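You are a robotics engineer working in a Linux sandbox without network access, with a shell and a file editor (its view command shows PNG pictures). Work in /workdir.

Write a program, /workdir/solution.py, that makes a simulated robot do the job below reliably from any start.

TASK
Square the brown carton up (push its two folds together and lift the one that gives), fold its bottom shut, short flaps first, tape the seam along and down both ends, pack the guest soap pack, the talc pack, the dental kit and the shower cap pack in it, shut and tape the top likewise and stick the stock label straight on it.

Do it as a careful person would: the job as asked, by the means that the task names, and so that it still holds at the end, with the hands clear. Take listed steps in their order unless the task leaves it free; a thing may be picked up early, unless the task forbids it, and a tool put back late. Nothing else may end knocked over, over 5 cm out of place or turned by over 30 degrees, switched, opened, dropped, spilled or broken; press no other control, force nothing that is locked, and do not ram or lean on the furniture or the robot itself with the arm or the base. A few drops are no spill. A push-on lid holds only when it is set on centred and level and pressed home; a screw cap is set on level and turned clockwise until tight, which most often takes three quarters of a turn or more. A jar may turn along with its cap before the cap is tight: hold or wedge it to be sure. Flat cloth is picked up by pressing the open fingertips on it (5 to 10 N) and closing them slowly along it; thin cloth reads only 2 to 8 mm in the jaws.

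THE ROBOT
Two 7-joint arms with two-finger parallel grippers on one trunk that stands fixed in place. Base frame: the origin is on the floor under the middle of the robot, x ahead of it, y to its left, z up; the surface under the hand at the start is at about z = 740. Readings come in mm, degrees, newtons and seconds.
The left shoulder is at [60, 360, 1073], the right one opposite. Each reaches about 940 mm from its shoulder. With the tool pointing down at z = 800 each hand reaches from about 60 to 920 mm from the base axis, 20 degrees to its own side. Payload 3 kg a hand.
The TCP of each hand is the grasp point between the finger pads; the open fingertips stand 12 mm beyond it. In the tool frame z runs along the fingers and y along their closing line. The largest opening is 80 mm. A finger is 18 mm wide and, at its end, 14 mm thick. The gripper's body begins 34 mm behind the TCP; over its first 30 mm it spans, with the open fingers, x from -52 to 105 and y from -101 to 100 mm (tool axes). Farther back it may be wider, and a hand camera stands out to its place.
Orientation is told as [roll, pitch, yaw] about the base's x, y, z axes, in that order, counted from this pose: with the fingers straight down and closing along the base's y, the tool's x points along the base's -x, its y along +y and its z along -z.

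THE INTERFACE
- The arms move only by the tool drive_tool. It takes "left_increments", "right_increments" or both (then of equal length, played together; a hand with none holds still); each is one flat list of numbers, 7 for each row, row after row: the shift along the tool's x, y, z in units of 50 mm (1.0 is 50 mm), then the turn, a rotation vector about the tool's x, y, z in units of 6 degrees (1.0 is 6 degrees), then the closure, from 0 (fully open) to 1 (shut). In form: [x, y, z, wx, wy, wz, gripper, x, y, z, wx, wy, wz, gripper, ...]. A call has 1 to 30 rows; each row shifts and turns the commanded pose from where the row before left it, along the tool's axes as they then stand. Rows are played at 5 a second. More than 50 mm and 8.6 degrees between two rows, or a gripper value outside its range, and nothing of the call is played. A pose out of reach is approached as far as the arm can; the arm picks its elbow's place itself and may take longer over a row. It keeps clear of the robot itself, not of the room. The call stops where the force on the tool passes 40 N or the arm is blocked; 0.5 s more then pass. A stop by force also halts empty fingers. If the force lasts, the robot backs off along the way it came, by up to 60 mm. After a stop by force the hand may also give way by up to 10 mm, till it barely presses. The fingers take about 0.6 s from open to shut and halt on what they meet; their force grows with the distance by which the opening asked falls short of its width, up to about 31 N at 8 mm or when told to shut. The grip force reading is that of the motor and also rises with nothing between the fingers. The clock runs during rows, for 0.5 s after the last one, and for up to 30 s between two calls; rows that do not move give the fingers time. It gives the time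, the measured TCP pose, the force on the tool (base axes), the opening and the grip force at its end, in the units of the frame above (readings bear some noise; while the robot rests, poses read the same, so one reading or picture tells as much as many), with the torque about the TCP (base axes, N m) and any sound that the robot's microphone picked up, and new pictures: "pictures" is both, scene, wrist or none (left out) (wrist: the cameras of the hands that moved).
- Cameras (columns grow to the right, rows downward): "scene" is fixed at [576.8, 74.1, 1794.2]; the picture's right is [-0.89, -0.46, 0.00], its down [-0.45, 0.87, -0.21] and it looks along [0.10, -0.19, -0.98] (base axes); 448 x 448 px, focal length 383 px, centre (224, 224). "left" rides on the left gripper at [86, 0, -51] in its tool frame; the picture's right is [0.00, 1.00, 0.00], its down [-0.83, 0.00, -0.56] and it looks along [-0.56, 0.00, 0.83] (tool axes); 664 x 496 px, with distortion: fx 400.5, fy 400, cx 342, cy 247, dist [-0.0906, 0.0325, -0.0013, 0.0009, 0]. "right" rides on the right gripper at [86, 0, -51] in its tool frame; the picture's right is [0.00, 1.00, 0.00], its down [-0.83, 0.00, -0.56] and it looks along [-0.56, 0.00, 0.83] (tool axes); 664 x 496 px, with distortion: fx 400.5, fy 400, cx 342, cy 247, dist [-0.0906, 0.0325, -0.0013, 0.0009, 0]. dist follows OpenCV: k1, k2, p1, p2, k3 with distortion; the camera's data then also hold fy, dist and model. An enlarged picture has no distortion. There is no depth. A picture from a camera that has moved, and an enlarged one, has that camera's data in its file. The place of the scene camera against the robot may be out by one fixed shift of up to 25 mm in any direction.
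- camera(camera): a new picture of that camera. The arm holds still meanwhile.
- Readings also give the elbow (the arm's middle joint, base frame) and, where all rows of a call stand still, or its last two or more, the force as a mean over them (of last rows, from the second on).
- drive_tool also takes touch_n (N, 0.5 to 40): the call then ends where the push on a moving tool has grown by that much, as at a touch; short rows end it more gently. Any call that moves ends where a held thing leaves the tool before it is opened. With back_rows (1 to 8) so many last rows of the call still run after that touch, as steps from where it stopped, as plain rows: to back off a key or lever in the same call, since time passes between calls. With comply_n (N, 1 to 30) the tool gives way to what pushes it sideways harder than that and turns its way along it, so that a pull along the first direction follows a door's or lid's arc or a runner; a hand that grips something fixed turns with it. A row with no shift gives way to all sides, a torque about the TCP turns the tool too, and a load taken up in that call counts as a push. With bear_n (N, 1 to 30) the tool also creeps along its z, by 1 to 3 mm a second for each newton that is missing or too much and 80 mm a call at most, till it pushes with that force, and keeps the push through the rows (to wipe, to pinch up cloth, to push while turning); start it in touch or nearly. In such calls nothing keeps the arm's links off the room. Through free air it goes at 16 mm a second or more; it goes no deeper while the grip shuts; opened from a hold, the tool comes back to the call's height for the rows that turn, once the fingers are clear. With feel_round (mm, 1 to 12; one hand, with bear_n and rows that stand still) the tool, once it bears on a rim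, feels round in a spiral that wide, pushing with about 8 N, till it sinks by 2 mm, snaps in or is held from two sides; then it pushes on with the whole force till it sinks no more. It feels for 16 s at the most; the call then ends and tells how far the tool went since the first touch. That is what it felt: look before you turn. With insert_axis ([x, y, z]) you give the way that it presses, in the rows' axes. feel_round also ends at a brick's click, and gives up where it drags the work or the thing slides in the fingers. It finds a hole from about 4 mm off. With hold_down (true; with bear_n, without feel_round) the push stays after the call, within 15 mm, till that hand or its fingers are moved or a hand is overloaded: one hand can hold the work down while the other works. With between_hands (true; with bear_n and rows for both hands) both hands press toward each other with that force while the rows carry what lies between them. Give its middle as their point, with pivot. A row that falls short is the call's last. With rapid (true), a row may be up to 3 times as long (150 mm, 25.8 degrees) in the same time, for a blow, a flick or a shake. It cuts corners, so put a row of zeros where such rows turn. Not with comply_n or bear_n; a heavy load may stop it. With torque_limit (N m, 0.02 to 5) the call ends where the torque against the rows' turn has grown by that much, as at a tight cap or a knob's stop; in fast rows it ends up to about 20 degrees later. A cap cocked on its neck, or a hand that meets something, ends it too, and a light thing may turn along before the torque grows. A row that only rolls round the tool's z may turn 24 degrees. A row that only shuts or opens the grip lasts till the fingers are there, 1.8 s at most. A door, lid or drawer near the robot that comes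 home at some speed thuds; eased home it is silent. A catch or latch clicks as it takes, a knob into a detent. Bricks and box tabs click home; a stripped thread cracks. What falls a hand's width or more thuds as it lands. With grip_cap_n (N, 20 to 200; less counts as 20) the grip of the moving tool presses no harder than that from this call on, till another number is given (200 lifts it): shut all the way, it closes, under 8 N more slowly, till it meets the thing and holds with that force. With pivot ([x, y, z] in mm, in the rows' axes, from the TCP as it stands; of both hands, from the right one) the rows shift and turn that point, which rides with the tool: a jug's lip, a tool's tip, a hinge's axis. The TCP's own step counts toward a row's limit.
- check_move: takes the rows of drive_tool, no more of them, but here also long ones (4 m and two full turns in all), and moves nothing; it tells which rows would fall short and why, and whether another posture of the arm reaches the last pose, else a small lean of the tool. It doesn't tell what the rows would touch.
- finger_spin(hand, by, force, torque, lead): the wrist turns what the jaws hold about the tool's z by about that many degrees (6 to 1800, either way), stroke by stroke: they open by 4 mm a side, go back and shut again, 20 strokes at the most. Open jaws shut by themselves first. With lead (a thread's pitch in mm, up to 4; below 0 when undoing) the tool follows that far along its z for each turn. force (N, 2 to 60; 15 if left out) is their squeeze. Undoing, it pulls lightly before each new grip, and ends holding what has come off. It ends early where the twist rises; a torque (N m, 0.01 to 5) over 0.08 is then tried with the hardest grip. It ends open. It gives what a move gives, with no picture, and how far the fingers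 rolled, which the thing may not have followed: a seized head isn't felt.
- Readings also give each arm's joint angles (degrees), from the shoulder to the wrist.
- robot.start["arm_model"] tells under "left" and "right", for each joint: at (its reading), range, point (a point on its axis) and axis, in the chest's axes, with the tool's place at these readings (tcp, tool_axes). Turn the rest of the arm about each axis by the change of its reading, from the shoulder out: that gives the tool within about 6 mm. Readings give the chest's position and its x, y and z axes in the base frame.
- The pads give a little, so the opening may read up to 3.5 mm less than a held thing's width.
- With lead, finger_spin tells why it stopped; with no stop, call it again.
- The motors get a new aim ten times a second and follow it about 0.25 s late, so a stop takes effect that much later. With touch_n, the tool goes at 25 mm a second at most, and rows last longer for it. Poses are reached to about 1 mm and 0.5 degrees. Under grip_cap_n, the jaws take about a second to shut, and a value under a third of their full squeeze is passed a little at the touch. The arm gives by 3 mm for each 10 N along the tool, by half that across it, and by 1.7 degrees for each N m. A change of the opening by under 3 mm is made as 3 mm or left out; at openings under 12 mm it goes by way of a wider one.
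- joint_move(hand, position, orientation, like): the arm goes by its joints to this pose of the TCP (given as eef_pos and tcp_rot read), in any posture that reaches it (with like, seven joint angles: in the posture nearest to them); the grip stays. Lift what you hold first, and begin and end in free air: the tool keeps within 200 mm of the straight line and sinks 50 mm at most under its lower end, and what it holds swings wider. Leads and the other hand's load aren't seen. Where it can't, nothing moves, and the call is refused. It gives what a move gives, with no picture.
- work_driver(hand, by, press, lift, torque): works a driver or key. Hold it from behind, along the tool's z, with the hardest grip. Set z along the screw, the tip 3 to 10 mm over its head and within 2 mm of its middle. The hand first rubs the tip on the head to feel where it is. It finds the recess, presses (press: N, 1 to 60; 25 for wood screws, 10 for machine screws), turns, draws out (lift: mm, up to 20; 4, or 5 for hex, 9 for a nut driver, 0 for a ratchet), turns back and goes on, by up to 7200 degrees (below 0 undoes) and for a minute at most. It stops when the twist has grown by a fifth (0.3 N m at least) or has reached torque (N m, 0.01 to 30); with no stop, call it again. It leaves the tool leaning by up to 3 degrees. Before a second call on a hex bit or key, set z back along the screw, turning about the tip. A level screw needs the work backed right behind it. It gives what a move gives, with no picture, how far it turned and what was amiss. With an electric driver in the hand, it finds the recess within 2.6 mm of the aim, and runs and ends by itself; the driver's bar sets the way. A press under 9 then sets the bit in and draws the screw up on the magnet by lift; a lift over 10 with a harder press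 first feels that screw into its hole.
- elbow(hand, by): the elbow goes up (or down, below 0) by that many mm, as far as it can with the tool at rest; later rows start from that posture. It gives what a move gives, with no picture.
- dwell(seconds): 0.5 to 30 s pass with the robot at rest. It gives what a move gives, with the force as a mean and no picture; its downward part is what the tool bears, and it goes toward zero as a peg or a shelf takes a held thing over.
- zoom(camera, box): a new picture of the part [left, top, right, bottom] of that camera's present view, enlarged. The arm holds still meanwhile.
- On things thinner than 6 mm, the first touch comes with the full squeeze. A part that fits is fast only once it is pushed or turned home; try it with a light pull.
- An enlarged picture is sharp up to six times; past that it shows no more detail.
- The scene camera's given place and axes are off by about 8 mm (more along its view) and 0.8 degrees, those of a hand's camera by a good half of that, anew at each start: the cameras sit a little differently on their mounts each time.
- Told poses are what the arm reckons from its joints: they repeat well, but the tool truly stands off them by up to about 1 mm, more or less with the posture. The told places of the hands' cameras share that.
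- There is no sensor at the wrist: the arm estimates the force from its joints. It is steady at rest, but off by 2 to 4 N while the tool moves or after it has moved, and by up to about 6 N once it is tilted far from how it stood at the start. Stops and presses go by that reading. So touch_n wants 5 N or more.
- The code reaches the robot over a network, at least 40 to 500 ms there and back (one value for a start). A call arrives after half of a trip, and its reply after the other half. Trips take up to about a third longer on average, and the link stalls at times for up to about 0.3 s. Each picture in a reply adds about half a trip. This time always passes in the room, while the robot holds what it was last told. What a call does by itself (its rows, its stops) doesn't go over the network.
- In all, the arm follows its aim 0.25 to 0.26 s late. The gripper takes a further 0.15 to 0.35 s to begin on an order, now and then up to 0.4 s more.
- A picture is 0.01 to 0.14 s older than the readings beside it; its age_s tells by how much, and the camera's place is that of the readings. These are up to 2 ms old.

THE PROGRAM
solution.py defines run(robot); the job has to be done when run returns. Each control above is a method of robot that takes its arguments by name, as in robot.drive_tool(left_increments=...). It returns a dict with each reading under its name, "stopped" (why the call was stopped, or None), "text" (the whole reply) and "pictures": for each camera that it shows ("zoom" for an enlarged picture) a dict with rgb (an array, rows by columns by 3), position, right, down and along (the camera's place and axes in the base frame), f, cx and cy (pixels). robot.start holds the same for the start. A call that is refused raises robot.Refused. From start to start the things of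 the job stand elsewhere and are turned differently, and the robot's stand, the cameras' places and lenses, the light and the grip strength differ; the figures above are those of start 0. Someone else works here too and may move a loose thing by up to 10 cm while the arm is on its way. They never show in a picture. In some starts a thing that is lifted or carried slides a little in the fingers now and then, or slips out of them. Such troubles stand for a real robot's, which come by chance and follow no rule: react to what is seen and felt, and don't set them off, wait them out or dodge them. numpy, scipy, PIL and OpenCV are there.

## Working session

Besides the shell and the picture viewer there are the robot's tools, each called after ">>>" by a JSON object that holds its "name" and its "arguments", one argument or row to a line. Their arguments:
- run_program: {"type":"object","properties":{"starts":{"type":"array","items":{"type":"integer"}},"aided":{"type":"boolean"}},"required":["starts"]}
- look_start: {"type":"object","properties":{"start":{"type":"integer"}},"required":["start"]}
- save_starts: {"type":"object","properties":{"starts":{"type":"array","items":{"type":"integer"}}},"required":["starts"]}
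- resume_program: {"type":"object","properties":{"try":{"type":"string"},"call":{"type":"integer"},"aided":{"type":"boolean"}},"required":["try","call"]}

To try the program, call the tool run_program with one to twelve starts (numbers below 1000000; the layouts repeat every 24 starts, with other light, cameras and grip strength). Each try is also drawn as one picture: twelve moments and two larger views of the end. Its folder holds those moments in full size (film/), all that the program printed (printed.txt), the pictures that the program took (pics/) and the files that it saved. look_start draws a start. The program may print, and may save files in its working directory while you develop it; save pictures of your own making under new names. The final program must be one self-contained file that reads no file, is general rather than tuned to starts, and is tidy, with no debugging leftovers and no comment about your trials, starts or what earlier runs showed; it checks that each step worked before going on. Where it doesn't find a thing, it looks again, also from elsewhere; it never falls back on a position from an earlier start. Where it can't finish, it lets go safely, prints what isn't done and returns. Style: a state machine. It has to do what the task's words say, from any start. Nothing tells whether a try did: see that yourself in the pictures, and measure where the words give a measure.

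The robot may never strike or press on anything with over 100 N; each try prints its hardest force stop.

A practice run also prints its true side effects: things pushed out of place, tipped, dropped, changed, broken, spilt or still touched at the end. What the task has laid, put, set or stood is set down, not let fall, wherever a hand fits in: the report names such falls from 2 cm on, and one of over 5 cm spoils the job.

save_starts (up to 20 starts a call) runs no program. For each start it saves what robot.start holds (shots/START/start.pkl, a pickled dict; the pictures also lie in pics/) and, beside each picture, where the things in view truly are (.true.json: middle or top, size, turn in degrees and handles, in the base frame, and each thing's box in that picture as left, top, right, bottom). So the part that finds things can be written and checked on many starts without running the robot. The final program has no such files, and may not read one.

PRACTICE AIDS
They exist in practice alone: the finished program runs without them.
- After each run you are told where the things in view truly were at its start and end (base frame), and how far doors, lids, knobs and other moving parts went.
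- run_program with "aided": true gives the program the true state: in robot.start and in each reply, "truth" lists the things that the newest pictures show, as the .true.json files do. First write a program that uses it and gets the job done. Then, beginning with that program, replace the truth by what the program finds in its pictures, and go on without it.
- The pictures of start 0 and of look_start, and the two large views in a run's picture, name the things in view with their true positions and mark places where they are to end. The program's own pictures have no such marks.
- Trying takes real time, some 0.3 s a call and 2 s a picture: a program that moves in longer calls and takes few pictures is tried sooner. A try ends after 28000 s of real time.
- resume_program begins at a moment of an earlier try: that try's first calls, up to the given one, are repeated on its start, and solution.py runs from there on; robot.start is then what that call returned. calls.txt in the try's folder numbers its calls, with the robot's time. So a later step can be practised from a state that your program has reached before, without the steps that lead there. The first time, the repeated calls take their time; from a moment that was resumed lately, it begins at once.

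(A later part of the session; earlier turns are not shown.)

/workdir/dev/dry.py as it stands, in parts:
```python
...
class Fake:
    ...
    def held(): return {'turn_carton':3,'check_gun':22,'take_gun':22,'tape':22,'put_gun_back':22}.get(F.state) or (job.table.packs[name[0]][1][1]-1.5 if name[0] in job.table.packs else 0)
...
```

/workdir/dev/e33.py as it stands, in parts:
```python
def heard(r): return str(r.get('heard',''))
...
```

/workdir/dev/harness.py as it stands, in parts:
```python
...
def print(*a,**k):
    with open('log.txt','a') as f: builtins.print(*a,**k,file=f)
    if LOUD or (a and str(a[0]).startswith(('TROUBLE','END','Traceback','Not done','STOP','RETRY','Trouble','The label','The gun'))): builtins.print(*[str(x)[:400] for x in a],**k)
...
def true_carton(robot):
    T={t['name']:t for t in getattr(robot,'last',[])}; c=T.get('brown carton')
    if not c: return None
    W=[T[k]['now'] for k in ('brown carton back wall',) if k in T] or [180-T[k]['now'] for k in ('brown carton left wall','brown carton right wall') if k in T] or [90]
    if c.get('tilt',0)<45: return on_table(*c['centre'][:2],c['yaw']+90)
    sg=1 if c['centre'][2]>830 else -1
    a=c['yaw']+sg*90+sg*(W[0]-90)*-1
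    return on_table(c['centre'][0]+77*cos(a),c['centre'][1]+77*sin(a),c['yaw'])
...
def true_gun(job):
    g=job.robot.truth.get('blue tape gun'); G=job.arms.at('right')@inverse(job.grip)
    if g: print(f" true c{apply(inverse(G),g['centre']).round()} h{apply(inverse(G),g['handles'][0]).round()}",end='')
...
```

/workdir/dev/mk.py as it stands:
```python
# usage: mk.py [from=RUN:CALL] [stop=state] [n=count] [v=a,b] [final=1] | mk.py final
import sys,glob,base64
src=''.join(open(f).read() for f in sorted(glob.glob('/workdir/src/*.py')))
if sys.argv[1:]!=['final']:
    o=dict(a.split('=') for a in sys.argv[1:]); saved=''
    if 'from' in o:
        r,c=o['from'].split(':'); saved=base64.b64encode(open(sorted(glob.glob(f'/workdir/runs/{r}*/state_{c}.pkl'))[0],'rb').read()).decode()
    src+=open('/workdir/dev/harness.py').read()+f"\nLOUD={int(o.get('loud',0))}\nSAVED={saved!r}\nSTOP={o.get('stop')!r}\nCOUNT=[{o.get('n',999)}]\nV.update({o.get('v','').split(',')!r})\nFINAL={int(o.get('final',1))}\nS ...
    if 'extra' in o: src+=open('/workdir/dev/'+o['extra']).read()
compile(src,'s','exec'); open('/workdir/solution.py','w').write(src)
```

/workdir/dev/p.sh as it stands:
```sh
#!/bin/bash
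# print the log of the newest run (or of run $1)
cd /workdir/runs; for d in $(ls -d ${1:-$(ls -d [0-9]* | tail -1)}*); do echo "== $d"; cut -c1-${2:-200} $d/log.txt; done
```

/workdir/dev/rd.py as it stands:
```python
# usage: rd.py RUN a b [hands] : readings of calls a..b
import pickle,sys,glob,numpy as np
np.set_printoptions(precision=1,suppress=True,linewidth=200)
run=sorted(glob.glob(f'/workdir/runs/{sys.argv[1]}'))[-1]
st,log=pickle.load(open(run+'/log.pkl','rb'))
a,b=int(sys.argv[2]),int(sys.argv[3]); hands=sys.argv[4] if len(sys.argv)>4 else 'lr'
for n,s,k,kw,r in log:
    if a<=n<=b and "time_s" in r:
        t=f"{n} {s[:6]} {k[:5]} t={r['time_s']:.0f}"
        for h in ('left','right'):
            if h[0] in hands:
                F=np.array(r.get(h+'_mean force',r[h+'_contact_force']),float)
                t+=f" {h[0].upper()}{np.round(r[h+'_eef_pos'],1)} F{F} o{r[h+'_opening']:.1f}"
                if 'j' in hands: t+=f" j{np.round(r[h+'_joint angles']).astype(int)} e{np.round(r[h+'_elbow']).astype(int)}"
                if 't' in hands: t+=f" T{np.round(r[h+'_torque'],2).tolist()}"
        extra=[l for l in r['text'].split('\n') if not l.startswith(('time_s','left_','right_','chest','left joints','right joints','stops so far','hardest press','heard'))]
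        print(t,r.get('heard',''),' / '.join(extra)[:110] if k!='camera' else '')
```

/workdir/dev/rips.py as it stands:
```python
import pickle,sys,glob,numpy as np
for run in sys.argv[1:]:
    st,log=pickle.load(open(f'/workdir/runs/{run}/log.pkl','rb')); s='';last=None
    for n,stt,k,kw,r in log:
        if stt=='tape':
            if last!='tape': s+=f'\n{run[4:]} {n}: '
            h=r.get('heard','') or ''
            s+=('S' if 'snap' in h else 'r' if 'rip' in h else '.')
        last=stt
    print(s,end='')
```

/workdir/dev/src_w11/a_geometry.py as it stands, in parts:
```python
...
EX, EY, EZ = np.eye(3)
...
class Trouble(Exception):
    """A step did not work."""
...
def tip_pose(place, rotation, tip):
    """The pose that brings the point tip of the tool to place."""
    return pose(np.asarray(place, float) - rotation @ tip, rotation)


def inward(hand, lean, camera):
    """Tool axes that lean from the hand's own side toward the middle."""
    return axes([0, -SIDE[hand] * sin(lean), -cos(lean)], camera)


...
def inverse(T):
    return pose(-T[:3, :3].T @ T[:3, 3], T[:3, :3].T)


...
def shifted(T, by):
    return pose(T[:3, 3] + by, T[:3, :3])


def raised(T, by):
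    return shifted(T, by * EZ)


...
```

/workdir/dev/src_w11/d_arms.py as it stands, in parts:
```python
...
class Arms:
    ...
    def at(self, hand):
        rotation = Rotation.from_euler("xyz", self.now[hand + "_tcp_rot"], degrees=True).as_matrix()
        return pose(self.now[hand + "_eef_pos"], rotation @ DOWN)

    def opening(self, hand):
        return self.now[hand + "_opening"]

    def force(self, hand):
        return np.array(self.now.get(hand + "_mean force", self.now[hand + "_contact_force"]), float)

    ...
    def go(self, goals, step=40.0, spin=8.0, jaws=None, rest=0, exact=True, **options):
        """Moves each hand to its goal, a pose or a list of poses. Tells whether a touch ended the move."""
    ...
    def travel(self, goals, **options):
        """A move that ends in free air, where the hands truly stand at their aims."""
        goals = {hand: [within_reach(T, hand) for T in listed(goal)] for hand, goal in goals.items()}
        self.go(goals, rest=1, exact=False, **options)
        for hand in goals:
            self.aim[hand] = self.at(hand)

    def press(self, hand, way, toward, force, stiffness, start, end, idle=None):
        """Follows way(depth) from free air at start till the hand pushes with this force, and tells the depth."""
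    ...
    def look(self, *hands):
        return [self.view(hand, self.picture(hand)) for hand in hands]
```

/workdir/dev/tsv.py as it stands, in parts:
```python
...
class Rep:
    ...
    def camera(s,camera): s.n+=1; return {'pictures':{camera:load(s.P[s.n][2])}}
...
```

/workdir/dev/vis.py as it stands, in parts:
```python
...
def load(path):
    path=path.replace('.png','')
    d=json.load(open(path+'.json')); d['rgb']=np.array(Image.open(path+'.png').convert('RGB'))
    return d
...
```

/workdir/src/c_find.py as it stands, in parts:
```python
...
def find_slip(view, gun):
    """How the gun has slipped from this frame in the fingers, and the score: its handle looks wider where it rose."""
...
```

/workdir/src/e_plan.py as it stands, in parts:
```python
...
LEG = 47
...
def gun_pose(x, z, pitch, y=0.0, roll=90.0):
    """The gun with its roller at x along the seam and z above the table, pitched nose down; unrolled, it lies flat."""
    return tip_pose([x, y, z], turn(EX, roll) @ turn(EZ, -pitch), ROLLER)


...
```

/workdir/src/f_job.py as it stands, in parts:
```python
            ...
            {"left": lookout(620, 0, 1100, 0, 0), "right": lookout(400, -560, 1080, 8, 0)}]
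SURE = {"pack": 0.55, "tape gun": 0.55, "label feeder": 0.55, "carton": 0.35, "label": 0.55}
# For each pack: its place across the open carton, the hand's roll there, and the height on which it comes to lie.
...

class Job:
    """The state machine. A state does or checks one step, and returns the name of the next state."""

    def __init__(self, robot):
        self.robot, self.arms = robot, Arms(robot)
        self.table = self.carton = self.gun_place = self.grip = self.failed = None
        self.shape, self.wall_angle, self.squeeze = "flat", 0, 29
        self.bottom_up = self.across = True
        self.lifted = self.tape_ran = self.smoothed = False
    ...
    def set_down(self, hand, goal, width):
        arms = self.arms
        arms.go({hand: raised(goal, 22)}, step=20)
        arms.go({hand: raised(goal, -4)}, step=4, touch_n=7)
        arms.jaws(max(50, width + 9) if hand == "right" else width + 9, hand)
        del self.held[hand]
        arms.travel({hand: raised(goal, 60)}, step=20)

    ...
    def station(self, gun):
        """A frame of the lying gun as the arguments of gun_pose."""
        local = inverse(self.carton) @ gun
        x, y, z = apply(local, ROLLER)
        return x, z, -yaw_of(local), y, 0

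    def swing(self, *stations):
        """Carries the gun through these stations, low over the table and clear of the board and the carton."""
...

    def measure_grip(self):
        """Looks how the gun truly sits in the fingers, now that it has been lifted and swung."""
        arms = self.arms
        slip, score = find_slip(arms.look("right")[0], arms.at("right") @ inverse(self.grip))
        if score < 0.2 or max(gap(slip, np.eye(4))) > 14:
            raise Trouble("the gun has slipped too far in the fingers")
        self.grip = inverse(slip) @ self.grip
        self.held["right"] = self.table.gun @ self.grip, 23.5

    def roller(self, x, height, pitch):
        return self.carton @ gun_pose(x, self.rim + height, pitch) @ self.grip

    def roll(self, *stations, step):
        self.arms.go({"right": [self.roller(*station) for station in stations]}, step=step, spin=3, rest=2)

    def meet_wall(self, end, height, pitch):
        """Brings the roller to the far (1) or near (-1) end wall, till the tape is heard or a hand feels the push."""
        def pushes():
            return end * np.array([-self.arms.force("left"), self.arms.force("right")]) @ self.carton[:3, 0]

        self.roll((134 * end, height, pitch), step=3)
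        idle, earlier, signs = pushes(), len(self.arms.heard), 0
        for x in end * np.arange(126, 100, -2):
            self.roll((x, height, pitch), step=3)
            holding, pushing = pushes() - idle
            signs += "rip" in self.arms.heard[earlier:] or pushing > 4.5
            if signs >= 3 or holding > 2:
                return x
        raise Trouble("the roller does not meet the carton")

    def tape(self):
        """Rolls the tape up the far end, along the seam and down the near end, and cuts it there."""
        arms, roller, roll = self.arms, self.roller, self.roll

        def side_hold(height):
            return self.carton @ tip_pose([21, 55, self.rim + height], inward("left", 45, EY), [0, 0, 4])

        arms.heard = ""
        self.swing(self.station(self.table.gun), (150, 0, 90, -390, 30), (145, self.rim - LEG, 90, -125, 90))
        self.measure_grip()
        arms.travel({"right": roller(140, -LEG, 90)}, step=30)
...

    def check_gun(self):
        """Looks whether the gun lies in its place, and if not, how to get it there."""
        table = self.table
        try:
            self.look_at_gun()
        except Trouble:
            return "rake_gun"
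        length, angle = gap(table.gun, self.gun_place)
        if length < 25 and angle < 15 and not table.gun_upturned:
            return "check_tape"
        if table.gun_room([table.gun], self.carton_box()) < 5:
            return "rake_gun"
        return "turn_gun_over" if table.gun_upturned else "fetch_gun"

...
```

View /workdir/runs/085_start10/film.png

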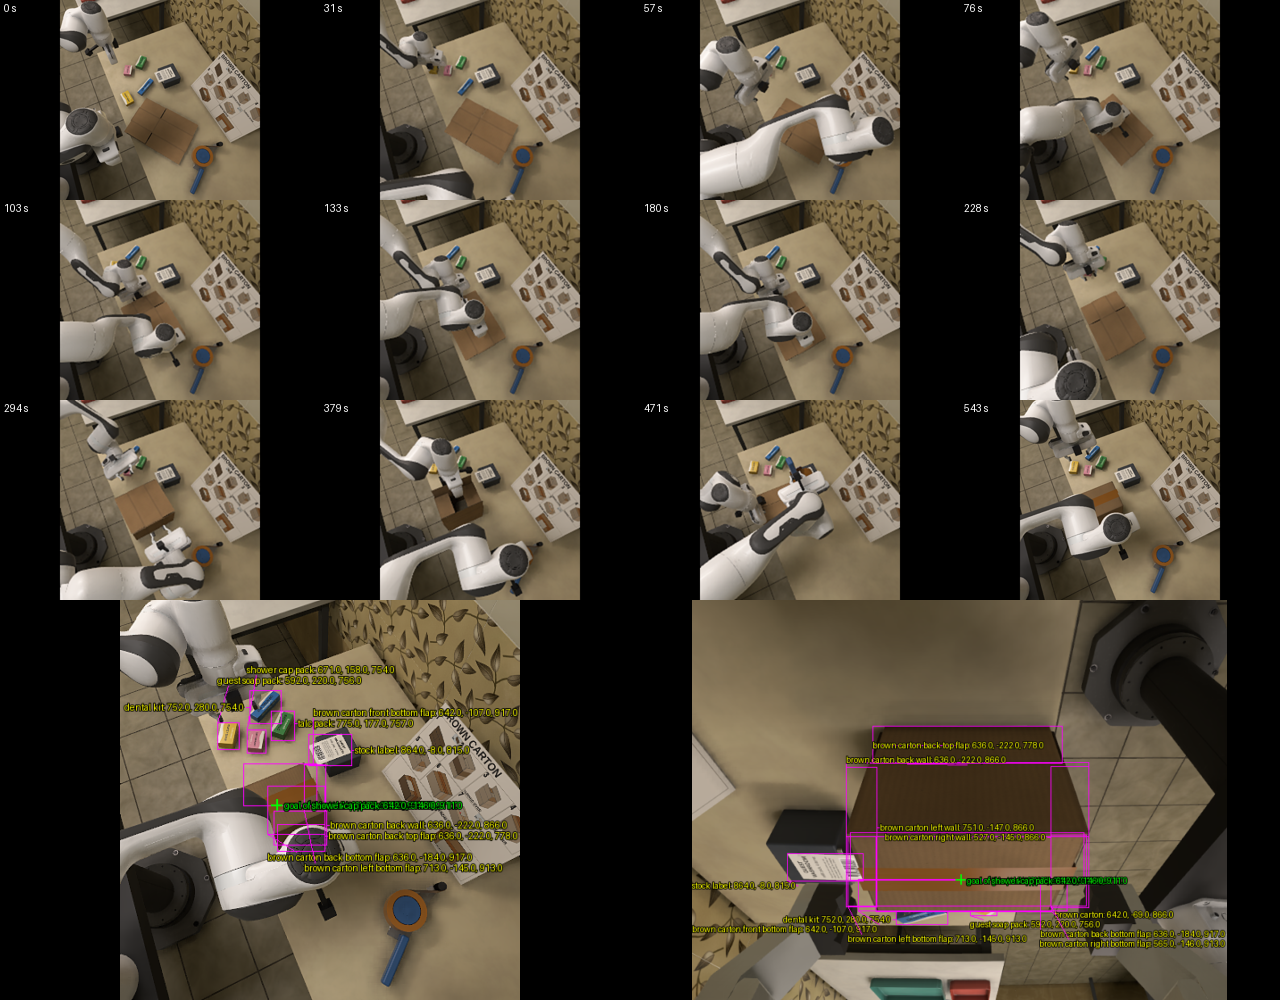

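```bash
cd /workdir; python3 dev/rd.py 084_start3 117 136 rt | cut -c1-170; python3 - <<'E'
import pickle,glob,numpy as np
for d in sorted(glob.glob('runs/080_*')+glob.glob('runs/075_*')):
    st,log=pickle.load(open(d+'/log.pkl','rb'))
    g=[r['right_grip_force'] for n,s,k,kw,r in log if s=='tape' and 'right_grip_force' in r and 21<r['right_opening']<24]
    print(d[5:],np.median(g) if g else None,end='; ')
E
python3 dev/rips.py $(cd runs; ls -d 080_*) | cut -c1-90; ls dev
```

```text
118 tape drive t=337 R[ 827.4 -151.3 1040.4] F[-2.7 -3.  -5.8] o22.0 T[0.16, 0.26, -0.41]  
119 tape drive t=339 R[ 821.  -152.  1040.3] F[-1.6 -2.6 -6.5] o22.0 T[0.28, 0.29, -0.43]  
120 tape drive t=341 R[ 812.7 -151.6 1040.3] F[-1.6 -2.6 -6.7] o22.0 T[0.31, 0.39, -0.25]  
121 tape drive t=343 R[ 810.8 -151.9 1040.6] F[-1.3 -2.6 -6.5] o22.0 T[0.22, 0.34, -0.29]  
122 tape drive t=344 R[ 809.2 -152.  1040.6] F[-0.4 -2.6 -6.8] o22.0 T[0.32, 0.15, -0.29]  
123 tape drive t=346 R[ 807.6 -152.1 1040.6] F[ 0.9 -2.6 -7.3] o22.0 T[0.42, -0.1, -0.29]  
124 tape drive t=347 R[ 806.  -151.8 1039.8] F[ 2.  -2.3 -6.5] o22.0 T[0.35, -0.32, -0.26]  
125 tape drive t=349 R[ 804.1 -151.8 1040.2] F[ 2.1 -2.1 -6.2] o22.0 T[0.07, -0.2, -0.33]  
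126 tape drive t=350 R[ 801.7 -151.6 1040. ] F[ 2.7 -2.2 -5.7] o22.4 T[0.17, -0.25, -0.21]  
127 tape drive t=352 R[ 799.7 -151.7 1040. ] F[ 3.3 -2.3 -5.7] o22.4 T[0.14, -0.31, -0.2]  
128 tape drive t=353 R[ 798.3 -151.9 1040.1] F[ 3.4 -1.9 -5.9] o22.8 T[0.29, -0.33, -0.31]  
129 tape drive t=355 R[ 796.2 -152.  1040.6] F[ 3.4 -2.1 -5.2] o22.8 T[0.16, -0.48, -0.3] rip 
130 tape drive t=357 R[ 795.4 -152.4 1067. ] F[ 1.6 -2.9 -7. ] o22.8 T[0.26, -0.27, -0.56] rip 
131 tape drive t=363 R[ 761.5 -151.  1110.7] F[-1.8 -2.3 -4.9] o22.0 T[-0.05, 0.33, -0.3]  
132 tape drive t=364 R[ 761.3 -150.6 1108.8] F[-1.8 -2.1 -4.5] o22.0 T[-0.11, 0.28, -0.14]  
133 tape drive t=366 R[ 760.9 -151.6 1104. ] F[-2.1 -2.1 -2.5] o22.0 T[-0.07, 0.31, -0.33]  
134 tape drive t=368 R[ 761.3 -151.  1103.8] F[-2.6 -2.6  7.1] o22.0 T[-0.15, 0.44, -0.32] rip 
135 tape drive t=371 R[ 688.9 -149.6 1103.9] F[ 0.  -3.2  6.9] o22.0 T[0.14, 0.01, -0.2] rip, rip 
136 tape drive t=376 R[ 688.7 -149.8 1103.9] F[-0.4 -2.4  7.1] o22.0 T[0.16, 0.29, -0.18] rip 
075_start0 31.0; 075_start1 None; 075_start10 20.8; 075_start13 23.0; 075_start16 38.0; 075_start18 44.0; 075_start2 43.9; 075_start20 None; 075_start21 44.0; 075_start4 44.0; 080_start1 22.0; 080_start10 20.0; 080_start13 23.0; 080_start18 44.0; 080_start2 44.1; 080_start20 23.0; 080_start21 44.0; 080_start3 21.0; 080_start4 44.0; 080_start7 38.0; 
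start1 111: .......r..r...r.r.......r.......r..r..S........
start1 317: ..........r..r....rrr......r....r..r..S........
start10 167: .................
start10 223: .
start10 273: ..............................r....S.........
start10 345: ................................r......S.........
start10 421: ...............................r...........S......
start10 498: .................
start13 146: .......r..r...r.r.......r......r.r.S........
start18 131: ......r..r...r..r.......r.......r.r..S........
start18 324: .......r..r....r.r.......r......r.r..S........
start2 133: .......r..r...r.r........r...r..r..S........
start2 329: ......r..rr..r.r.......r.....r.r..S........
start20 131: ........r.....S.r.......r....r..r..S........
start20 203: .........r..r...r.r.......r....r.r...S........
start20 420: ........r....S.r.......r......r..r..S........
start20 493: ........r..r...r.r.......r.....r..r..S........
start21 143: ........r.r....rr.......r....r.rr..S........
start21 338: .......r..r....rr.......r.....r.r..S........
start3 112: .................................................
start3 188: ..........r.....Sr.......r....r.rr..S........
start3 260: ..........r.......Sr.......r.....r..r..S........
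start3 335: ..........r.......Sr.......r.....rr.r..S........
start3 410: ..........r.......r.r.......r.....r...r.S........
start3 626: ..............................................
start3 723: .................
start3 780: .
start3 889: ...........r......S.r.......r....r...S..S.....
start3 962: .
start3 1009: ..........r.....r.r.......r.....r..r..S........
start4 120: ......r..r...r.r........r.........S..S.....
start4 317: .......r..r....rr.......r.....r.r..S........
start7 124: ......r..r....r.r.......r......r.rr..S........
start7 323: ......r..r....rr.......r......r.r..S........
base0.py
d2.py
d3.py
d4.py
d5.py
d6.py
dbg.py
drops.py
dry.py
ds.py
e1.py
e10.py
e11.py
e12.py
e13.py
e14.py
e15.py
e16.py
e17.py
e18.py
e19.py
e2.py
e20.py
e21.py
e22.py
e23.py
e24.py
e25.py
e26.py
e27.py
e28.py
e29.py
e3.py
e30.py
e31.py
e32.py
e33.py
e4.py
e5.py
e6.py
e7.py
e8.py
e9.py
gun.py
harness.py
k1.py
k2.py
k3.py
kin.py
last.py
lay.py
lib.py
m1.png
m2.png
mk.py
mk.sh
mont.py
mounts.pkl
mw.py
off.py
ortho.py
p.sh
pick.py
pv.py
r_000_left.png
r_000_right.png
r_000_scene.png
r_001_right.png
r_002_zoom.png
r_003_right.png
r_003_zoom.png
r_004_right.png
r_005_right.png
r_006_right.png
r_008_right.png
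r_011_right.png
r_012_left.png
r_013_left.png
r_014_left.png
r_017_left.png
r_018_right.png
r_018_scene.png
r_019_left.png
r_020_left.png
rd.py
rips.py
src_w10
src_w11
src_w8
steps.py
t.py
t1.py
t_col.py
t_find.py
t_geo.py
t_m3.py
t_m4.py
t_mount.py
t_mount2.py
t_plan.py
t_show.py
t_sv.py
tf.py
tg.py
tg2.py
tgh.py
tl.py
tsv.py
tw.py
vis.py
w.py
w2.py
w3.py
w4.py
x.py
x1.py
x2.py
x3.py
x_drop.py
x_gun.py
```

```bash
cd /workdir; cat > dev/x.py <<'E'
def tell(job,tag):
    a=job.arms; h,a.heard=a.heard,''
    print(f"\n{tag} R{a.force('right')} L{a.force('left')} Ty={a.now['right_torque'][1]} o={a.opening('right')} {h}",end='')
def _tape(self):
    arms,roller,roll=self.arms,self.roller,self.roll
    self.swing(self.station(self.table.gun), (150, 0, 90, -390, 30), (145, self.rim - LEG, 90, -125, 90))
    self.measure_grip()
    arms.travel({"right": roller(140, -LEG, 90)}, step=30)
    roll((134,-LEG,90),step=3); tell(self,134)
    for x in range(126,99,-2):
        roll((x,-LEG,90),step=3); tell(self,x)
    self.robot.camera(camera='scene'); true_gun(self); print(true_carton(self.robot)[:2,3],self.carton[:2,3])
    for h in range(-44,-17,3):
        roll((x,h,90),step=3); tell(self,f'h{h}')
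    self.robot.camera(camera='scene'); true_gun(self); print(true_carton(self.robot)[:2,3],self.carton[:2,3])
    roll((134,-18,90),step=6); tell(self,'off')
    self.measure_grip()
    raise Stop
Job.tape=_tape
E
python3 dev/mk.py from=080_start10:160 n=4 extra=x.py final=0
```

```text
(no output)
```

>>> {"name": "resume_program", "arguments": {
  "try": "080_start10",
  "call": 160,
  "aided": true
}}

```text
start 10: the program ran to its end; ended at 484 s after 41 calls; force stops 0; side effects: gc carton back bottom is still touched; gc carton front bottom is still touched; gc gun is still touched; picture: runs/086_start10/film.png
truly, at the start (base frame, mm): brown carton middle [661.0, -234.0, 742.0], turned -55.0 degrees; guest soap pack middle [592.0, -32.0, 756.0], turned -85.0 degrees; brown carton inside top [625.0, -259.0, 818.0], turned -55.0 degrees; talc pack middle [775.0, 177.0, 757.0], turned -136.0 degrees; dental kit middle [729.0, -5.0, 754.0], turned -152.0 degrees; shower cap pack middle [671.0, 158.0, 754.0], turned 59.0 degrees; stock label middle [864.0, -8.0, 815.0], turned -92.0 degrees; brown carton left bottom flap middle [572.0, -254.0, 748.0], turned to 0.0 degrees (shut 90.0, open 0.0); brown carton front bottom flap middle [588.0, -285.0, 742.0], turned to 0.0 degrees (shut 90.0, open 0.0); brown carton left wall middle [641.0, -205.0, 748.0], turned to 2.0 degrees (shut 90.0, open 0.0); brown carton back bottom flap middle [674.0, -408.0, 751.0], turned to 0.0 degrees (shut 90.0, open 0.0); label feeder middle [890.0, -9.0, 777.0], turned -92.0 degrees; brown carton left top flap middle [711.0, -157.0, 748.0], turned to 0.0 degrees (shut 90.0, open 0.0); brown carton back wall middle [747.0, -357.0, 751.0], turned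 to 178.0 degrees (shut 90.0, open 0.0); brown carton front top flap middle [734.0, -183.0, 742.0], turned to 0.0 degrees (shut 90.0, open 0.0)
truly, at the end (base frame, mm): brown carton middle [642.0, -70.0, 866.0], turned 179.0 degrees; guest soap pack middle [592.0, 220.0, 756.0], turned -120.0 degrees; brown carton inside top [641.0, -147.0, 911.0], turned 179.0 degrees; talc pack middle [775.0, 177.0, 757.0], turned -136.0 degrees; dental kit middle [752.0, 280.0, 754.0], turned -151.0 degrees; shower cap pack middle [671.0, 158.0, 754.0], turned 59.0 degrees; stock label middle [864.0, -8.0, 815.0], turned -92.0 degrees; brown carton right bottom flap middle [564.0, -147.0, 913.0], turned to 90.0 degrees (shut 90.0, open 0.0); blue tape gun middle [819.0, -148.0, 1036.0], turned -90.0 degrees; brown carton right wall middle [526.0, -145.0, 866.0], turned to 87.8 degrees (shut 90.0, open 0.0); brown carton back bottom flap middle [635.0, -185.0, 917.0], turned to 90.1 degrees (shut 90.0, open 0.0); brown carton front bottom flap middle [641.0, -108.0, 917.0], turned to 90.3 degrees (shut 90.0, open 0.0); brown carton back wall middle [634.0, -223.0, 866.0], turned to 92.2 degrees (shut 90.0, open 0.0); brown carton right top flap middle [526.0, -145.0, 781.0], turned to 0.0 degrees (shut 90.0, open 0.0); brown carton left bottom flap middle [712.0, -146.0, 913.0], turned to 90.0 degrees (shut 90.0, open 0.0); brown carton back top flap middle [634.0, -223.0, 778.0], turned to 0.9 degrees (shut 90.0, open 0.0)
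truly, parts that move: brown carton left bottom flap turns from 90 (shut) to 0 (open) degrees: 0 at the start, 0 to 90 on the way, 90 at the end; brown carton front bottom flap turns from 90 (shut) to 0 (open) degrees: 0 at the start, 0 to 90.3 on the way, 90.3 at the end; brown carton left wall turns from 90 (shut) to 0 (open) degrees: 2 at the start, 2 to 87.8 on the way, 87.8 at the end; brown carton back bottom flap turns from 90 (shut) to 0 (open) degrees: 0 at the start, 0 to 90.1 on the way, 90.1 at the end; brown carton left top flap turns from 90 (shut) to 0 (open) degrees: 0 at the start, 0 to 0 on the way, 0 at the end; brown carton back wall turns from 90 (shut) to 0 (open) degrees: 178 at the start, 92.2 to 178 on the way, 92.2 at the end; brown carton front top flap turns from 90 (shut) to 0 (open) degrees: 0 at the start, 0 to 0 on the way, 0 at the end; brown carton right bottom flap turns from 90 (shut) to 0 (open) degrees: 89.9 at the start, 89.9 to 90 on the way, 90 at the end
END 201 484.1
```

```bash
cd /workdir; dev/p.sh 086 400
```

```text
== 086_start10
[take_gun 160]  gun [ 814. -562.] 35 s=0.81 slip 6.5 roller [ -2.4   0.  -19.4] s=0.68 true c[ 1. -1. 28.] h[-93. -17.  28.]
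134 R[ 0.6 -0.2 -4.4] L[ 0.8 -0.6  9. ] Ty=0.15 o=22.0 
126 R[ 3.2 -0.9 -3.8] L[ 0.5 -0.4  9.1] Ty=-0.25 o=22.0 
124 R[ 3.9 -1.6 -2.2] L[ 0.4 -0.5  9.1] Ty=-0.42 o=22.0 
122 R[ 3.3 -0.7 -2.8] L[ 0.  -0.3  9.2] Ty=-0.48 o=22.3 
120 R[ 4.9 -0.5 -2.7] L[-0.4 -0.2  9.2] Ty=-0.58 o=22.3 rip
118 R[ 5.   0.1 -2.2] L[-0.4 -0.2  9.2] Ty=-0.58 o=22.3 
116 R[ 5.  -1.  -3.1] L[-0.5 -0.3  9.2] Ty=-0.63 o=22.6 
114 R[ 5.4 -1.7 -3.1] L[-0.5 -0.2  9.2] Ty=-0.64 o=22.9 
112 R[ 4.5 -2.  -3.7] L[-0.5 -0.3  9.2] Ty=-0.67 o=22.9 
110 R[ 4.3 -1.4 -4.8] L[-0.4 -0.4  9.2] Ty=-0.69 o=23.2 
108 R[ 4.5 -1.8 -4.4] L[-0.6 -0.6  9.2] Ty=-0.6 o=23.5 
106 R[ 5.3 -0.5 -3. ] L[-0.8 -0.6  9.2] Ty=-0.64 o=23.5 
104 R[ 6.8  0.3 -2.4] L[-0.9 -0.5  9.3] Ty=-0.69 o=23.5 
102 R[ 5.9 -0.4 -3.1] L[-1.4 -0.4  9.3] Ty=-0.73 o=23.8 
100 R[ 6.5 -0.9 -2.9] L[-1.1 -0.5  9.2] Ty=-0.75 o=24.1  true c[ 1.  3. 29.] h[-89. -25.  25.][ 637.7 -146.9] [ 635.8 -146.3]

h-44 R[ 5.5 -0.5 -3.4] L[-1.5 -0.3  9.3] Ty=-0.77 o=24.1 
h-41 R[ 5.7 -1.7 -3.1] L[-1.5 -0.3  9.3] Ty=-0.79 o=24.1 
h-38 R[ 5.3 -0.5 -3.4] L[-1.4 -0.4  9.2] Ty=-0.73 o=24.1 
h-35 R[ 4.8 -1.1 -4.4] L[-1.7 -0.2  9.3] Ty=-0.72 o=24.1 
h-32 R[ 5.5 -1.7 -4.3] L[-1.7 -0.2  9.3] Ty=-0.64 o=24.1 rip
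h-29 R[ 5.4 -1.7 -4.3] L[-1.6 -0.3  9.3] Ty=-0.61 o=24.1 
h-26 R[ 5.3 -1.5 -4.5] L[-1.8 -0.2  9.4] Ty=-0.6 o=24.1 
h-23 R[ 4.5 -1.1 -4. ] L[-1.6 -0.4  9.3] Ty=-0.56 o=24.1 
h-20 R[ 5.4 -1.5 -3.2] L[-1.5 -0.4  9.3] Ty=-0.56 o=24.1  true c[ 1.  3. 29.] h[-90. -26.  25.][ 636.7 -146.9] [ 635.8 -146.3]

off R[-0.  -0.5 -3.2] L[ 0.8 -0.8  8.8] Ty=0.03 o=22.0  slip -3.4 roller [ 0.4  0.  10.3] s=0.72 true c[ 5. -0. 27.] h[-89. -18.  28.]END 201 484.1
```

```bash
cd /workdir; python3 - <<'E'
p='src/f_job.py'; s=open(p).read()
a=s.index("    def measure_grip(self):"); b=s.index("    def check_gun(self):")
s=s[:a]+'''    def measure_grip(self):
        """Looks how the gun truly sits in the fingers: its own weight and each push may shift it there."""
        arms = self.arms
        slip, score = find_slip(arms.look("right")[0], arms.at("right") @ inverse(self.grip))
        if score > SURE["handle"]:
            self.grip = inverse(slip) @ self.grip
            self.held["right"] = self.table.gun @ self.grip, 23.5

    def roller(self, x, height, pitch):
        return self.carton @ gun_pose(x, self.rim + height, pitch) @ self.grip

    def roll(self, *stations, step):
        self.arms.go({"right": [self.roller(*station) for station in stations]}, step=step, spin=3, rest=2)

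    def meet_wall(self, end, height):
        """Presses the roller on an end wall, till the tape is heard or a hand feels the push, and tells the depth.

        In a weak grip the gun twists under the push, so that the hand has to go farther.
        """
        arms = self.arms

        def pushes():
            return end * np.array([-arms.force("left"), arms.force("right")]) @ self.carton[:3, 0]

        self.measure_grip()
        self.roll(at_wall(end, -10, height), step=3)
        idle, earlier, signs = pushes(), len(arms.heard), 0
        enough = 5 if end > 0 and arms.now["right_grip_force"] < 28 else 3
        for depth in range(-2, 27, 2):
            self.roll(at_wall(end, depth, height), step=3)
            holding, pushing = pushes() - idle
            signs += "rip" in arms.heard[earlier:] or pushing > 4.5
            if signs >= enough or holding > 2:
                return depth
        if not signs:
            raise Trouble("the roller does not meet the carton")
        return depth

    def tape(self):
        """Rolls the tape up the far end, along the seam and down the near end, and cuts it there."""
        arms, roller, roll = self.arms, self.roller, self.roll

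        def side_hold(height):
            return self.carton @ tip_pose([21, 55, self.rim + height], inward("left", 45, EY), [0, 0, 4])

        self.swing(self.station(self.table.gun), (150, 0, 90, -390, 30), (145, self.rim - LEG, 90, -125, 90))
        arms.travel({"right": roller(140, -LEG, 90)}, step=30)
        depth, arms.heard = self.meet_wall(1, -LEG), ""
        for deeper in range(0, 13, 2):
            roll(at_wall(1, depth + deeper, -20), step=4)
            if "rip" in arms.heard:
                break
        roll((134, -18, 90), (134, 8, 90), (122, 20, 85), (104, 20, 80), step=6)
        self.measure_grip()
        top = -arms.press("right", lambda depth: roller(104, -depth, 80), -EZ, 11, 2.2, -18, 4)
        roll((31, top, 80), step=8)
        start = arms.aim["left"]
        arms.go({"left": [shifted(start, (-10, 0, 40)), shifted(start, (-10, 150, 80)),
                          shifted(side_hold(39), (0, 40, 20)), side_hold(24)]}, jaws=80)
        arms.press("left", lambda depth: side_hold(-depth), -EZ, 12, 4, -15, 2)
        roll((-19, top, 75), (-60, top, 65), (-102, top + 1, 55), step=8)
        roll((-106, 19, 48), (-124, 17, 38), (-135, 2, 33), (-135, -21, 33), step=6)
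        wall, _, pitch = at_wall(-1, self.meet_wall(-1, -21), -21)
        roll((wall, -LEG, pitch), step=4)
        in_one_piece, arms.heard = arms.heard.count("rip") > 6 and "snap" not in arms.heard, ""
        for pitch in range(40, 61, 4):
            roll((wall, -LEG, pitch), step=4)
            if "snap" in arms.heard:
                self.tape_ran = in_one_piece
                break
        roll((-148, -LEG, pitch), step=8)
        arms.travel({"left": [raised(arms.aim["left"], 40), shifted(arms.aim["left"], (0, 170, 110))]})
        beside = -148, self.rim - LEG, pitch, -140, 90
        arms.travel({"right": self.carton @ gun_pose(*beside) @ self.grip}, step=30)
        self.measure_grip()
        self.swing(beside, self.station(self.table.gun))
        self.set_down("right", self.table.gun @ self.grip, 23.5)
        return "check_gun"

'''+s[b:]
s=s.replace('''class Job:''','''def at_wall(end, depth, height):
    """The roller's x and height and the gun's pitch at the far (1) or near (-1) end wall, aimed so deep into it."""
    return end * (124 - depth), height, 90 + max(depth, 0) / 3 if end > 0 else 33


class Job:''')
s=s.replace('"carton": 0.35, "label": 0.55}','"carton": 0.35, "label": 0.55, "handle": 0.3}')
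open(p,'w').write(s)
E
python3 - <<'E'
import pickle
for run in ('080_start18','080_start2','080_start7','080_start1','080_start20'):
    st,log=pickle.load(open(f'/workdir/runs/{run}/log.pkl','rb')); s='';last=None
    for n,stt,k,kw,r in log:
        if stt=='tape':
            if last!='tape': s+=f'\n{run[4:]} {n}: '
            h=r.get('heard','') or ''
            s+=('S' if 'snap' in h else str(h.count('rip')) if 'rip' in h else '.')
        last=stt
    print(s,end='')
E
python3 dev/mk.py from=080_start10:160 n=4
```

```text
start18 131: ......1..1...1..2.......4.......1.1..S........
start18 324: .......1..2....1.2.......4......1.1..S........
start2 133: .......1..1...1.2........4...1..1..S........
start2 329: ......1..11..1.2.......4.....1.1..S........
start7 124: ......1..2....1.2.......4......1.11..S........
start7 323: ......1..2....12.......4......1.2..S........
start1 111: .......1..1...1.2.......4.......1..1..S........
start1 317: ..........1..1....111......4....1..1..S........
start20 131: ........1.....S.2.......4....1..1..S........
start20 203: .........1..1...1.2.......4....1.1...S........
start20 420: ........1....S.2.......4......1..1..S........
start20 493: ........1..1...1.2.......4.....1..1..S........
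```

>>> {"name": "resume_program", "arguments": {
  "try": "080_start10",
  "call": 160,
  "aided": true
}}

```text
start 10: the program ran to its end; ended at 503 s after 48 calls; force stops 0; side effects: none; picture: runs/087_start10/film.png
truly, at the start (base frame, mm): brown carton middle [661.0, -234.0, 742.0], turned -55.0 degrees; guest soap pack middle [592.0, -32.0, 756.0], turned -85.0 degrees; brown carton inside top [625.0, -259.0, 818.0], turned -55.0 degrees; talc pack middle [775.0, 177.0, 757.0], turned -136.0 degrees; dental kit middle [729.0, -5.0, 754.0], turned -152.0 degrees; shower cap pack middle [671.0, 158.0, 754.0], turned 59.0 degrees; stock label middle [864.0, -8.0, 815.0], turned -92.0 degrees; brown carton left bottom flap middle [572.0, -254.0, 748.0], turned to 0.0 degrees (shut 90.0, open 0.0); brown carton front bottom flap middle [588.0, -285.0, 742.0], turned to 0.0 degrees (shut 90.0, open 0.0); brown carton left wall middle [641.0, -205.0, 748.0], turned to 2.0 degrees (shut 90.0, open 0.0); brown carton back bottom flap middle [674.0, -408.0, 751.0], turned to 0.0 degrees (shut 90.0, open 0.0); label feeder middle [890.0, -9.0, 777.0], turned -92.0 degrees; brown carton left top flap middle [711.0, -157.0, 748.0], turned to 0.0 degrees (shut 90.0, open 0.0); brown carton back wall middle [747.0, -357.0, 751.0], turned to 178.0 degrees (shut 90.0, open 0.0); brown carton front top flap middle [734.0, -183.0, 742.0], turned to 0.0 degrees (shut 90.0, open 0.0)
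truly, at the end (base frame, mm): brown carton middle [637.0, -71.0, 866.0], turned 180.0 degrees; guest soap pack middle [592.0, 220.0, 756.0], turned -120.0 degrees; brown carton inside top [636.0, -147.0, 911.0], turned 180.0 degrees; talc pack middle [775.0, 177.0, 757.0], turned -136.0 degrees; dental kit middle [752.0, 280.0, 754.0], turned -151.0 degrees; shower cap pack middle [671.0, 158.0, 754.0], turned 59.0 degrees; stock label middle [864.0, -8.0, 815.0], turned -92.0 degrees; brown carton right bottom flap middle [559.0, -148.0, 914.0], turned to 88.7 degrees (shut 90.0, open 0.0); brown carton back bottom flap middle [630.0, -194.0, 940.0], turned to 53.1 degrees (shut 90.0, open 0.0); brown carton front bottom flap middle [637.0, -101.0, 940.0], turned to 53.3 degrees (shut 90.0, open 0.0); brown carton right wall middle [521.0, -146.0, 866.0], turned to 87.6 degrees (shut 90.0, open 0.0); brown carton back wall middle [630.0, -224.0, 866.0], turned to 92.4 degrees (shut 90.0, open 0.0); brown carton left bottom flap middle [707.0, -146.0, 914.0], turned to 88.7 degrees (shut 90.0, open 0.0); brown carton right top flap middle [521.0, -146.0, 782.0], turned to 0.0 degrees (shut 90.0, open 0.0); brown carton left wall middle [745.0, -148.0, 866.0], turned to 87.6 degrees (shut 90.0, open 0.0); brown carton back top flap middle [630.0, -223.0, 778.0], turned to 1.2 degrees (shut 90.0, open 0.0)
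truly, parts that move: brown carton left bottom flap turns from 90 (shut) to 0 (open) degrees: 0 at the start, 0 to 90 on the way, 88.7 at the end; brown carton front bottom flap turns from 90 (shut) to 0 (open) degrees: 0 at the start, 0 to 90.3 on the way, 53.3 at the end; brown carton left wall turns from 90 (shut) to 0 (open) degrees: 2 at the start, 2 to 87.8 on the way, 87.6 at the end; brown carton back bottom flap turns from 90 (shut) to 0 (open) degrees: 0 at the start, 0 to 90.1 on the way, 53.1 at the end; brown carton left top flap turns from 90 (shut) to 0 (open) degrees: 0 at the start, 0 to 0 on the way, 0 at the end; brown carton back wall turns from 90 (shut) to 0 (open) degrees: 178 at the start, 92.2 to 178 on the way, 92.4 at the end; brown carton front top flap turns from 90 (shut) to 0 (open) degrees: 0 at the start, 0 to 0 on the way, 0 at the end; brown carton right bottom flap turns from 90 (shut) to 0 (open) degrees: 89.9 at the start, 88.7 to 90 on the way, 88.7 at the end
Trouble in tape: stopped in row 10 (right hand): the held thing left the tool; the commanded pose is now the measured one
STOP at rake_gun 207
END 207 502.4
```

```bash
cd /workdir; dev/p.sh 087 900; python3 dev/rips.py 087_start10
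```

```text
== 087_start10
[take_gun 160]  gun [ 814. -562.] 35 s=0.81[tape 169] slip 6.9 roller [ -2.7   0.  -20.6] s=0.67 true c[ 1.  0. 28.] h[-93. -18.  28.] meet_wall=10.000
    #184 R p=[ 791. -150. 1100.] e=[0. 0. 0.] F=[ 1.8 -0.8  0.7] o=0.0 ripsnap stopped in row 10 (right hand): the held thing left the tool; the commanded pose is now the measured oneTrouble in tape: stopped in row 10 (right hand): the held thing left the tool; the commanded pose is now the measured one
[recover 184][check_gun 190]  gun [ 792. -596.] 24 s=0.00  gun [ 802. -589.] 44 s=0.00  gun [ 795. -561.] 40 s=0.00  gun [1000. -101.] -20 s=0.00  gun [ 991. -121.] -4 s=0.00  gun [ 809. -551.] 37 s=0.00STOP at rake_gun 207
END 207 502.4
W=87.6 B[89 89 53 53] T[. 0 . 1] t90

start10 170: .......r.....rS
```

```bash
cd /workdir; python3 dev/rd.py 087_start10 170 186 lrt | cut -c1-220; ls runs/087_start10/film
```

```text
170 tape drive t=443 L[ 547.6 -146.9  932.6] F[-0.4  0.1  9.8] o37.4 T[0.04, 0.02, -0.19] R[ 809.2 -388.8  873.6] F[ 0.  -1.8 -5.4] o22.0 T[0.32, 0.08, -0.07]  
171 tape drive t=447 L[ 547.6 -146.9  932.6] F[0.1 0.  9.7] o37.4 T[0.04, 0.01, -0.2] R[ 812.1 -275.1 1042. ] F[ 0.9 -1.4 -3.8] o22.0 T[-0.04, 0.01, 0.05]  
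172 tape drive t=449 L[ 547.6 -146.8  932.6] F[ 0.2 -0.1  9.4] o37.4 T[0.05, 0.03, -0.21] R[ 808.2 -149.7 1040.4] F[ 1.  -0.8 -4.5] o22.0 T[-0.13, 0.09, 0.21]  
174 tape drive t=451 L[ 547.6 -146.8  932.6] F[ 0.4 -0.   9.2] o37.4 T[0.04, 0.04, -0.21] R[ 802.2 -150.6 1039.8] F[ 0.6 -2.2 -4.2] o22.0 T[-0.14, 0.16, 0.13]  
175 tape drive t=453 L[ 547.6 -146.8  932.6] F[0.2 0.1 9.3] o37.4 T[0.04, 0.06, -0.22] R[ 794.7 -150.4 1039.6] F[ 1.5 -2.  -3.5] o22.0 T[-0.11, -0.19, -0.06]  
176 tape drive t=454 L[ 547.5 -146.8  932.6] F[-0.   0.1  9.3] o37.4 T[0.04, 0.06, -0.21] R[ 793.1 -150.2 1039.5] F[ 2.9 -2.1 -4.2] o22.0 T[0.01, -0.33, -0.04]  
177 tape drive t=455 L[ 547.4 -146.8  932.6] F[-0.3  0.3  9.4] o37.4 T[0.06, 0.07, -0.2] R[ 792.3 -150.4 1038.8] F[ 3.2 -1.7 -3.1] o22.3 T[-0.11, -0.44, -0.05] rip 
178 tape drive t=457 L[ 547.3 -146.9  932.6] F[-0.6  0.4  9.4] o37.4 T[0.04, 0.06, -0.2] R[ 792.6 -150.7 1038.5] F[ 3.2 -1.3 -2.4] o22.3 T[-0.17, -0.52, -0.12]  
179 tape drive t=458 L[ 547.4 -146.9  932.6] F[-0.2  0.2  9.3] o37.4 T[0.04, 0.06, -0.22] R[ 792.8 -150.2 1038. ] F[ 4.3 -1.1 -2.1] o22.3 T[-0.16, -0.6, -0.02]  
180 tape drive t=459 L[ 547.4 -146.9  932.6] F[-0.2  0.2  9.3] o37.4 T[0.03, 0.05, -0.22] R[ 792.4 -150.7 1037.7] F[ 5.4 -1.2 -1.9] o22.6 T[-0.26, -0.58, 0.13]  
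181 tape drive t=460 L[ 547.5 -146.9  932.6] F[-0.3  0.2  9.3] o37.4 T[0.04, 0.05, -0.22] R[ 792.5 -150.2 1037.5] F[ 4.9 -1.  -1.7] o22.9 T[-0.27, -0.55, 0.04]  
182 tape drive t=463 L[ 547.2 -146.9  932.6] F[-0.9  0.5  9.4] o37.4 T[0.05, 0.07, -0.22] R[ 792.4 -150.7 1063.3] F[ 3.  -1.6 -3.8] o22.9 T[-0.15, -0.48, -0.12]  
183 tape drive t=464 L[ 547.1 -146.9  932.6] F[-1.3  0.6  9.4] o37.4 T[0.04, 0.08, -0.21] R[ 793.2 -150.8 1063.4] F[ 2.9 -0.9 -3.9] o22.9 T[-0.14, -0.54, -0.15] rip 
184 tape drive t=467 L[ 547.3 -147.5  935.8] F[ 1.5 -1.   6.1] o38.0 T[0.15, -0.03, -0.27] R[ 790.6 -150.2 1100. ] F[ 1.8 -0.8  0.7] o0.0 T[-0.19, 0.09, 0.13] snap stopped in row 10 (right hand): the held thing left the 
185 recove drive t=469 L[ 547.3 -147.5  935.8] F[ 1.7 -1.1  6.1] o38.0 T[0.16, -0.04, -0.28] R[ 790.5 -150.3 1100.1] F[ 1.9 -0.9  0.9] o11.9 T[-0.2, 0.08, 0.12]  
186 recove drive t=470 L[ 547.3 -147.6  935.9] F[ 1.8 -1.2  6.2] o38.0 T[0.13, -0.02, -0.27] R[ 790.5 -169.9 1102.7] F[ 0.2 -0.1  1.2] o11.9 T[-0.21, 0.15, 0.03]  
00_417s.png
01_417s.png
02_443s.png
03_443s.png
04_467s.png
05_467s.png
06_494s.png
07_494s.png
08_503s.png
09_503s.png
10_503s.png
11_503s.png
```

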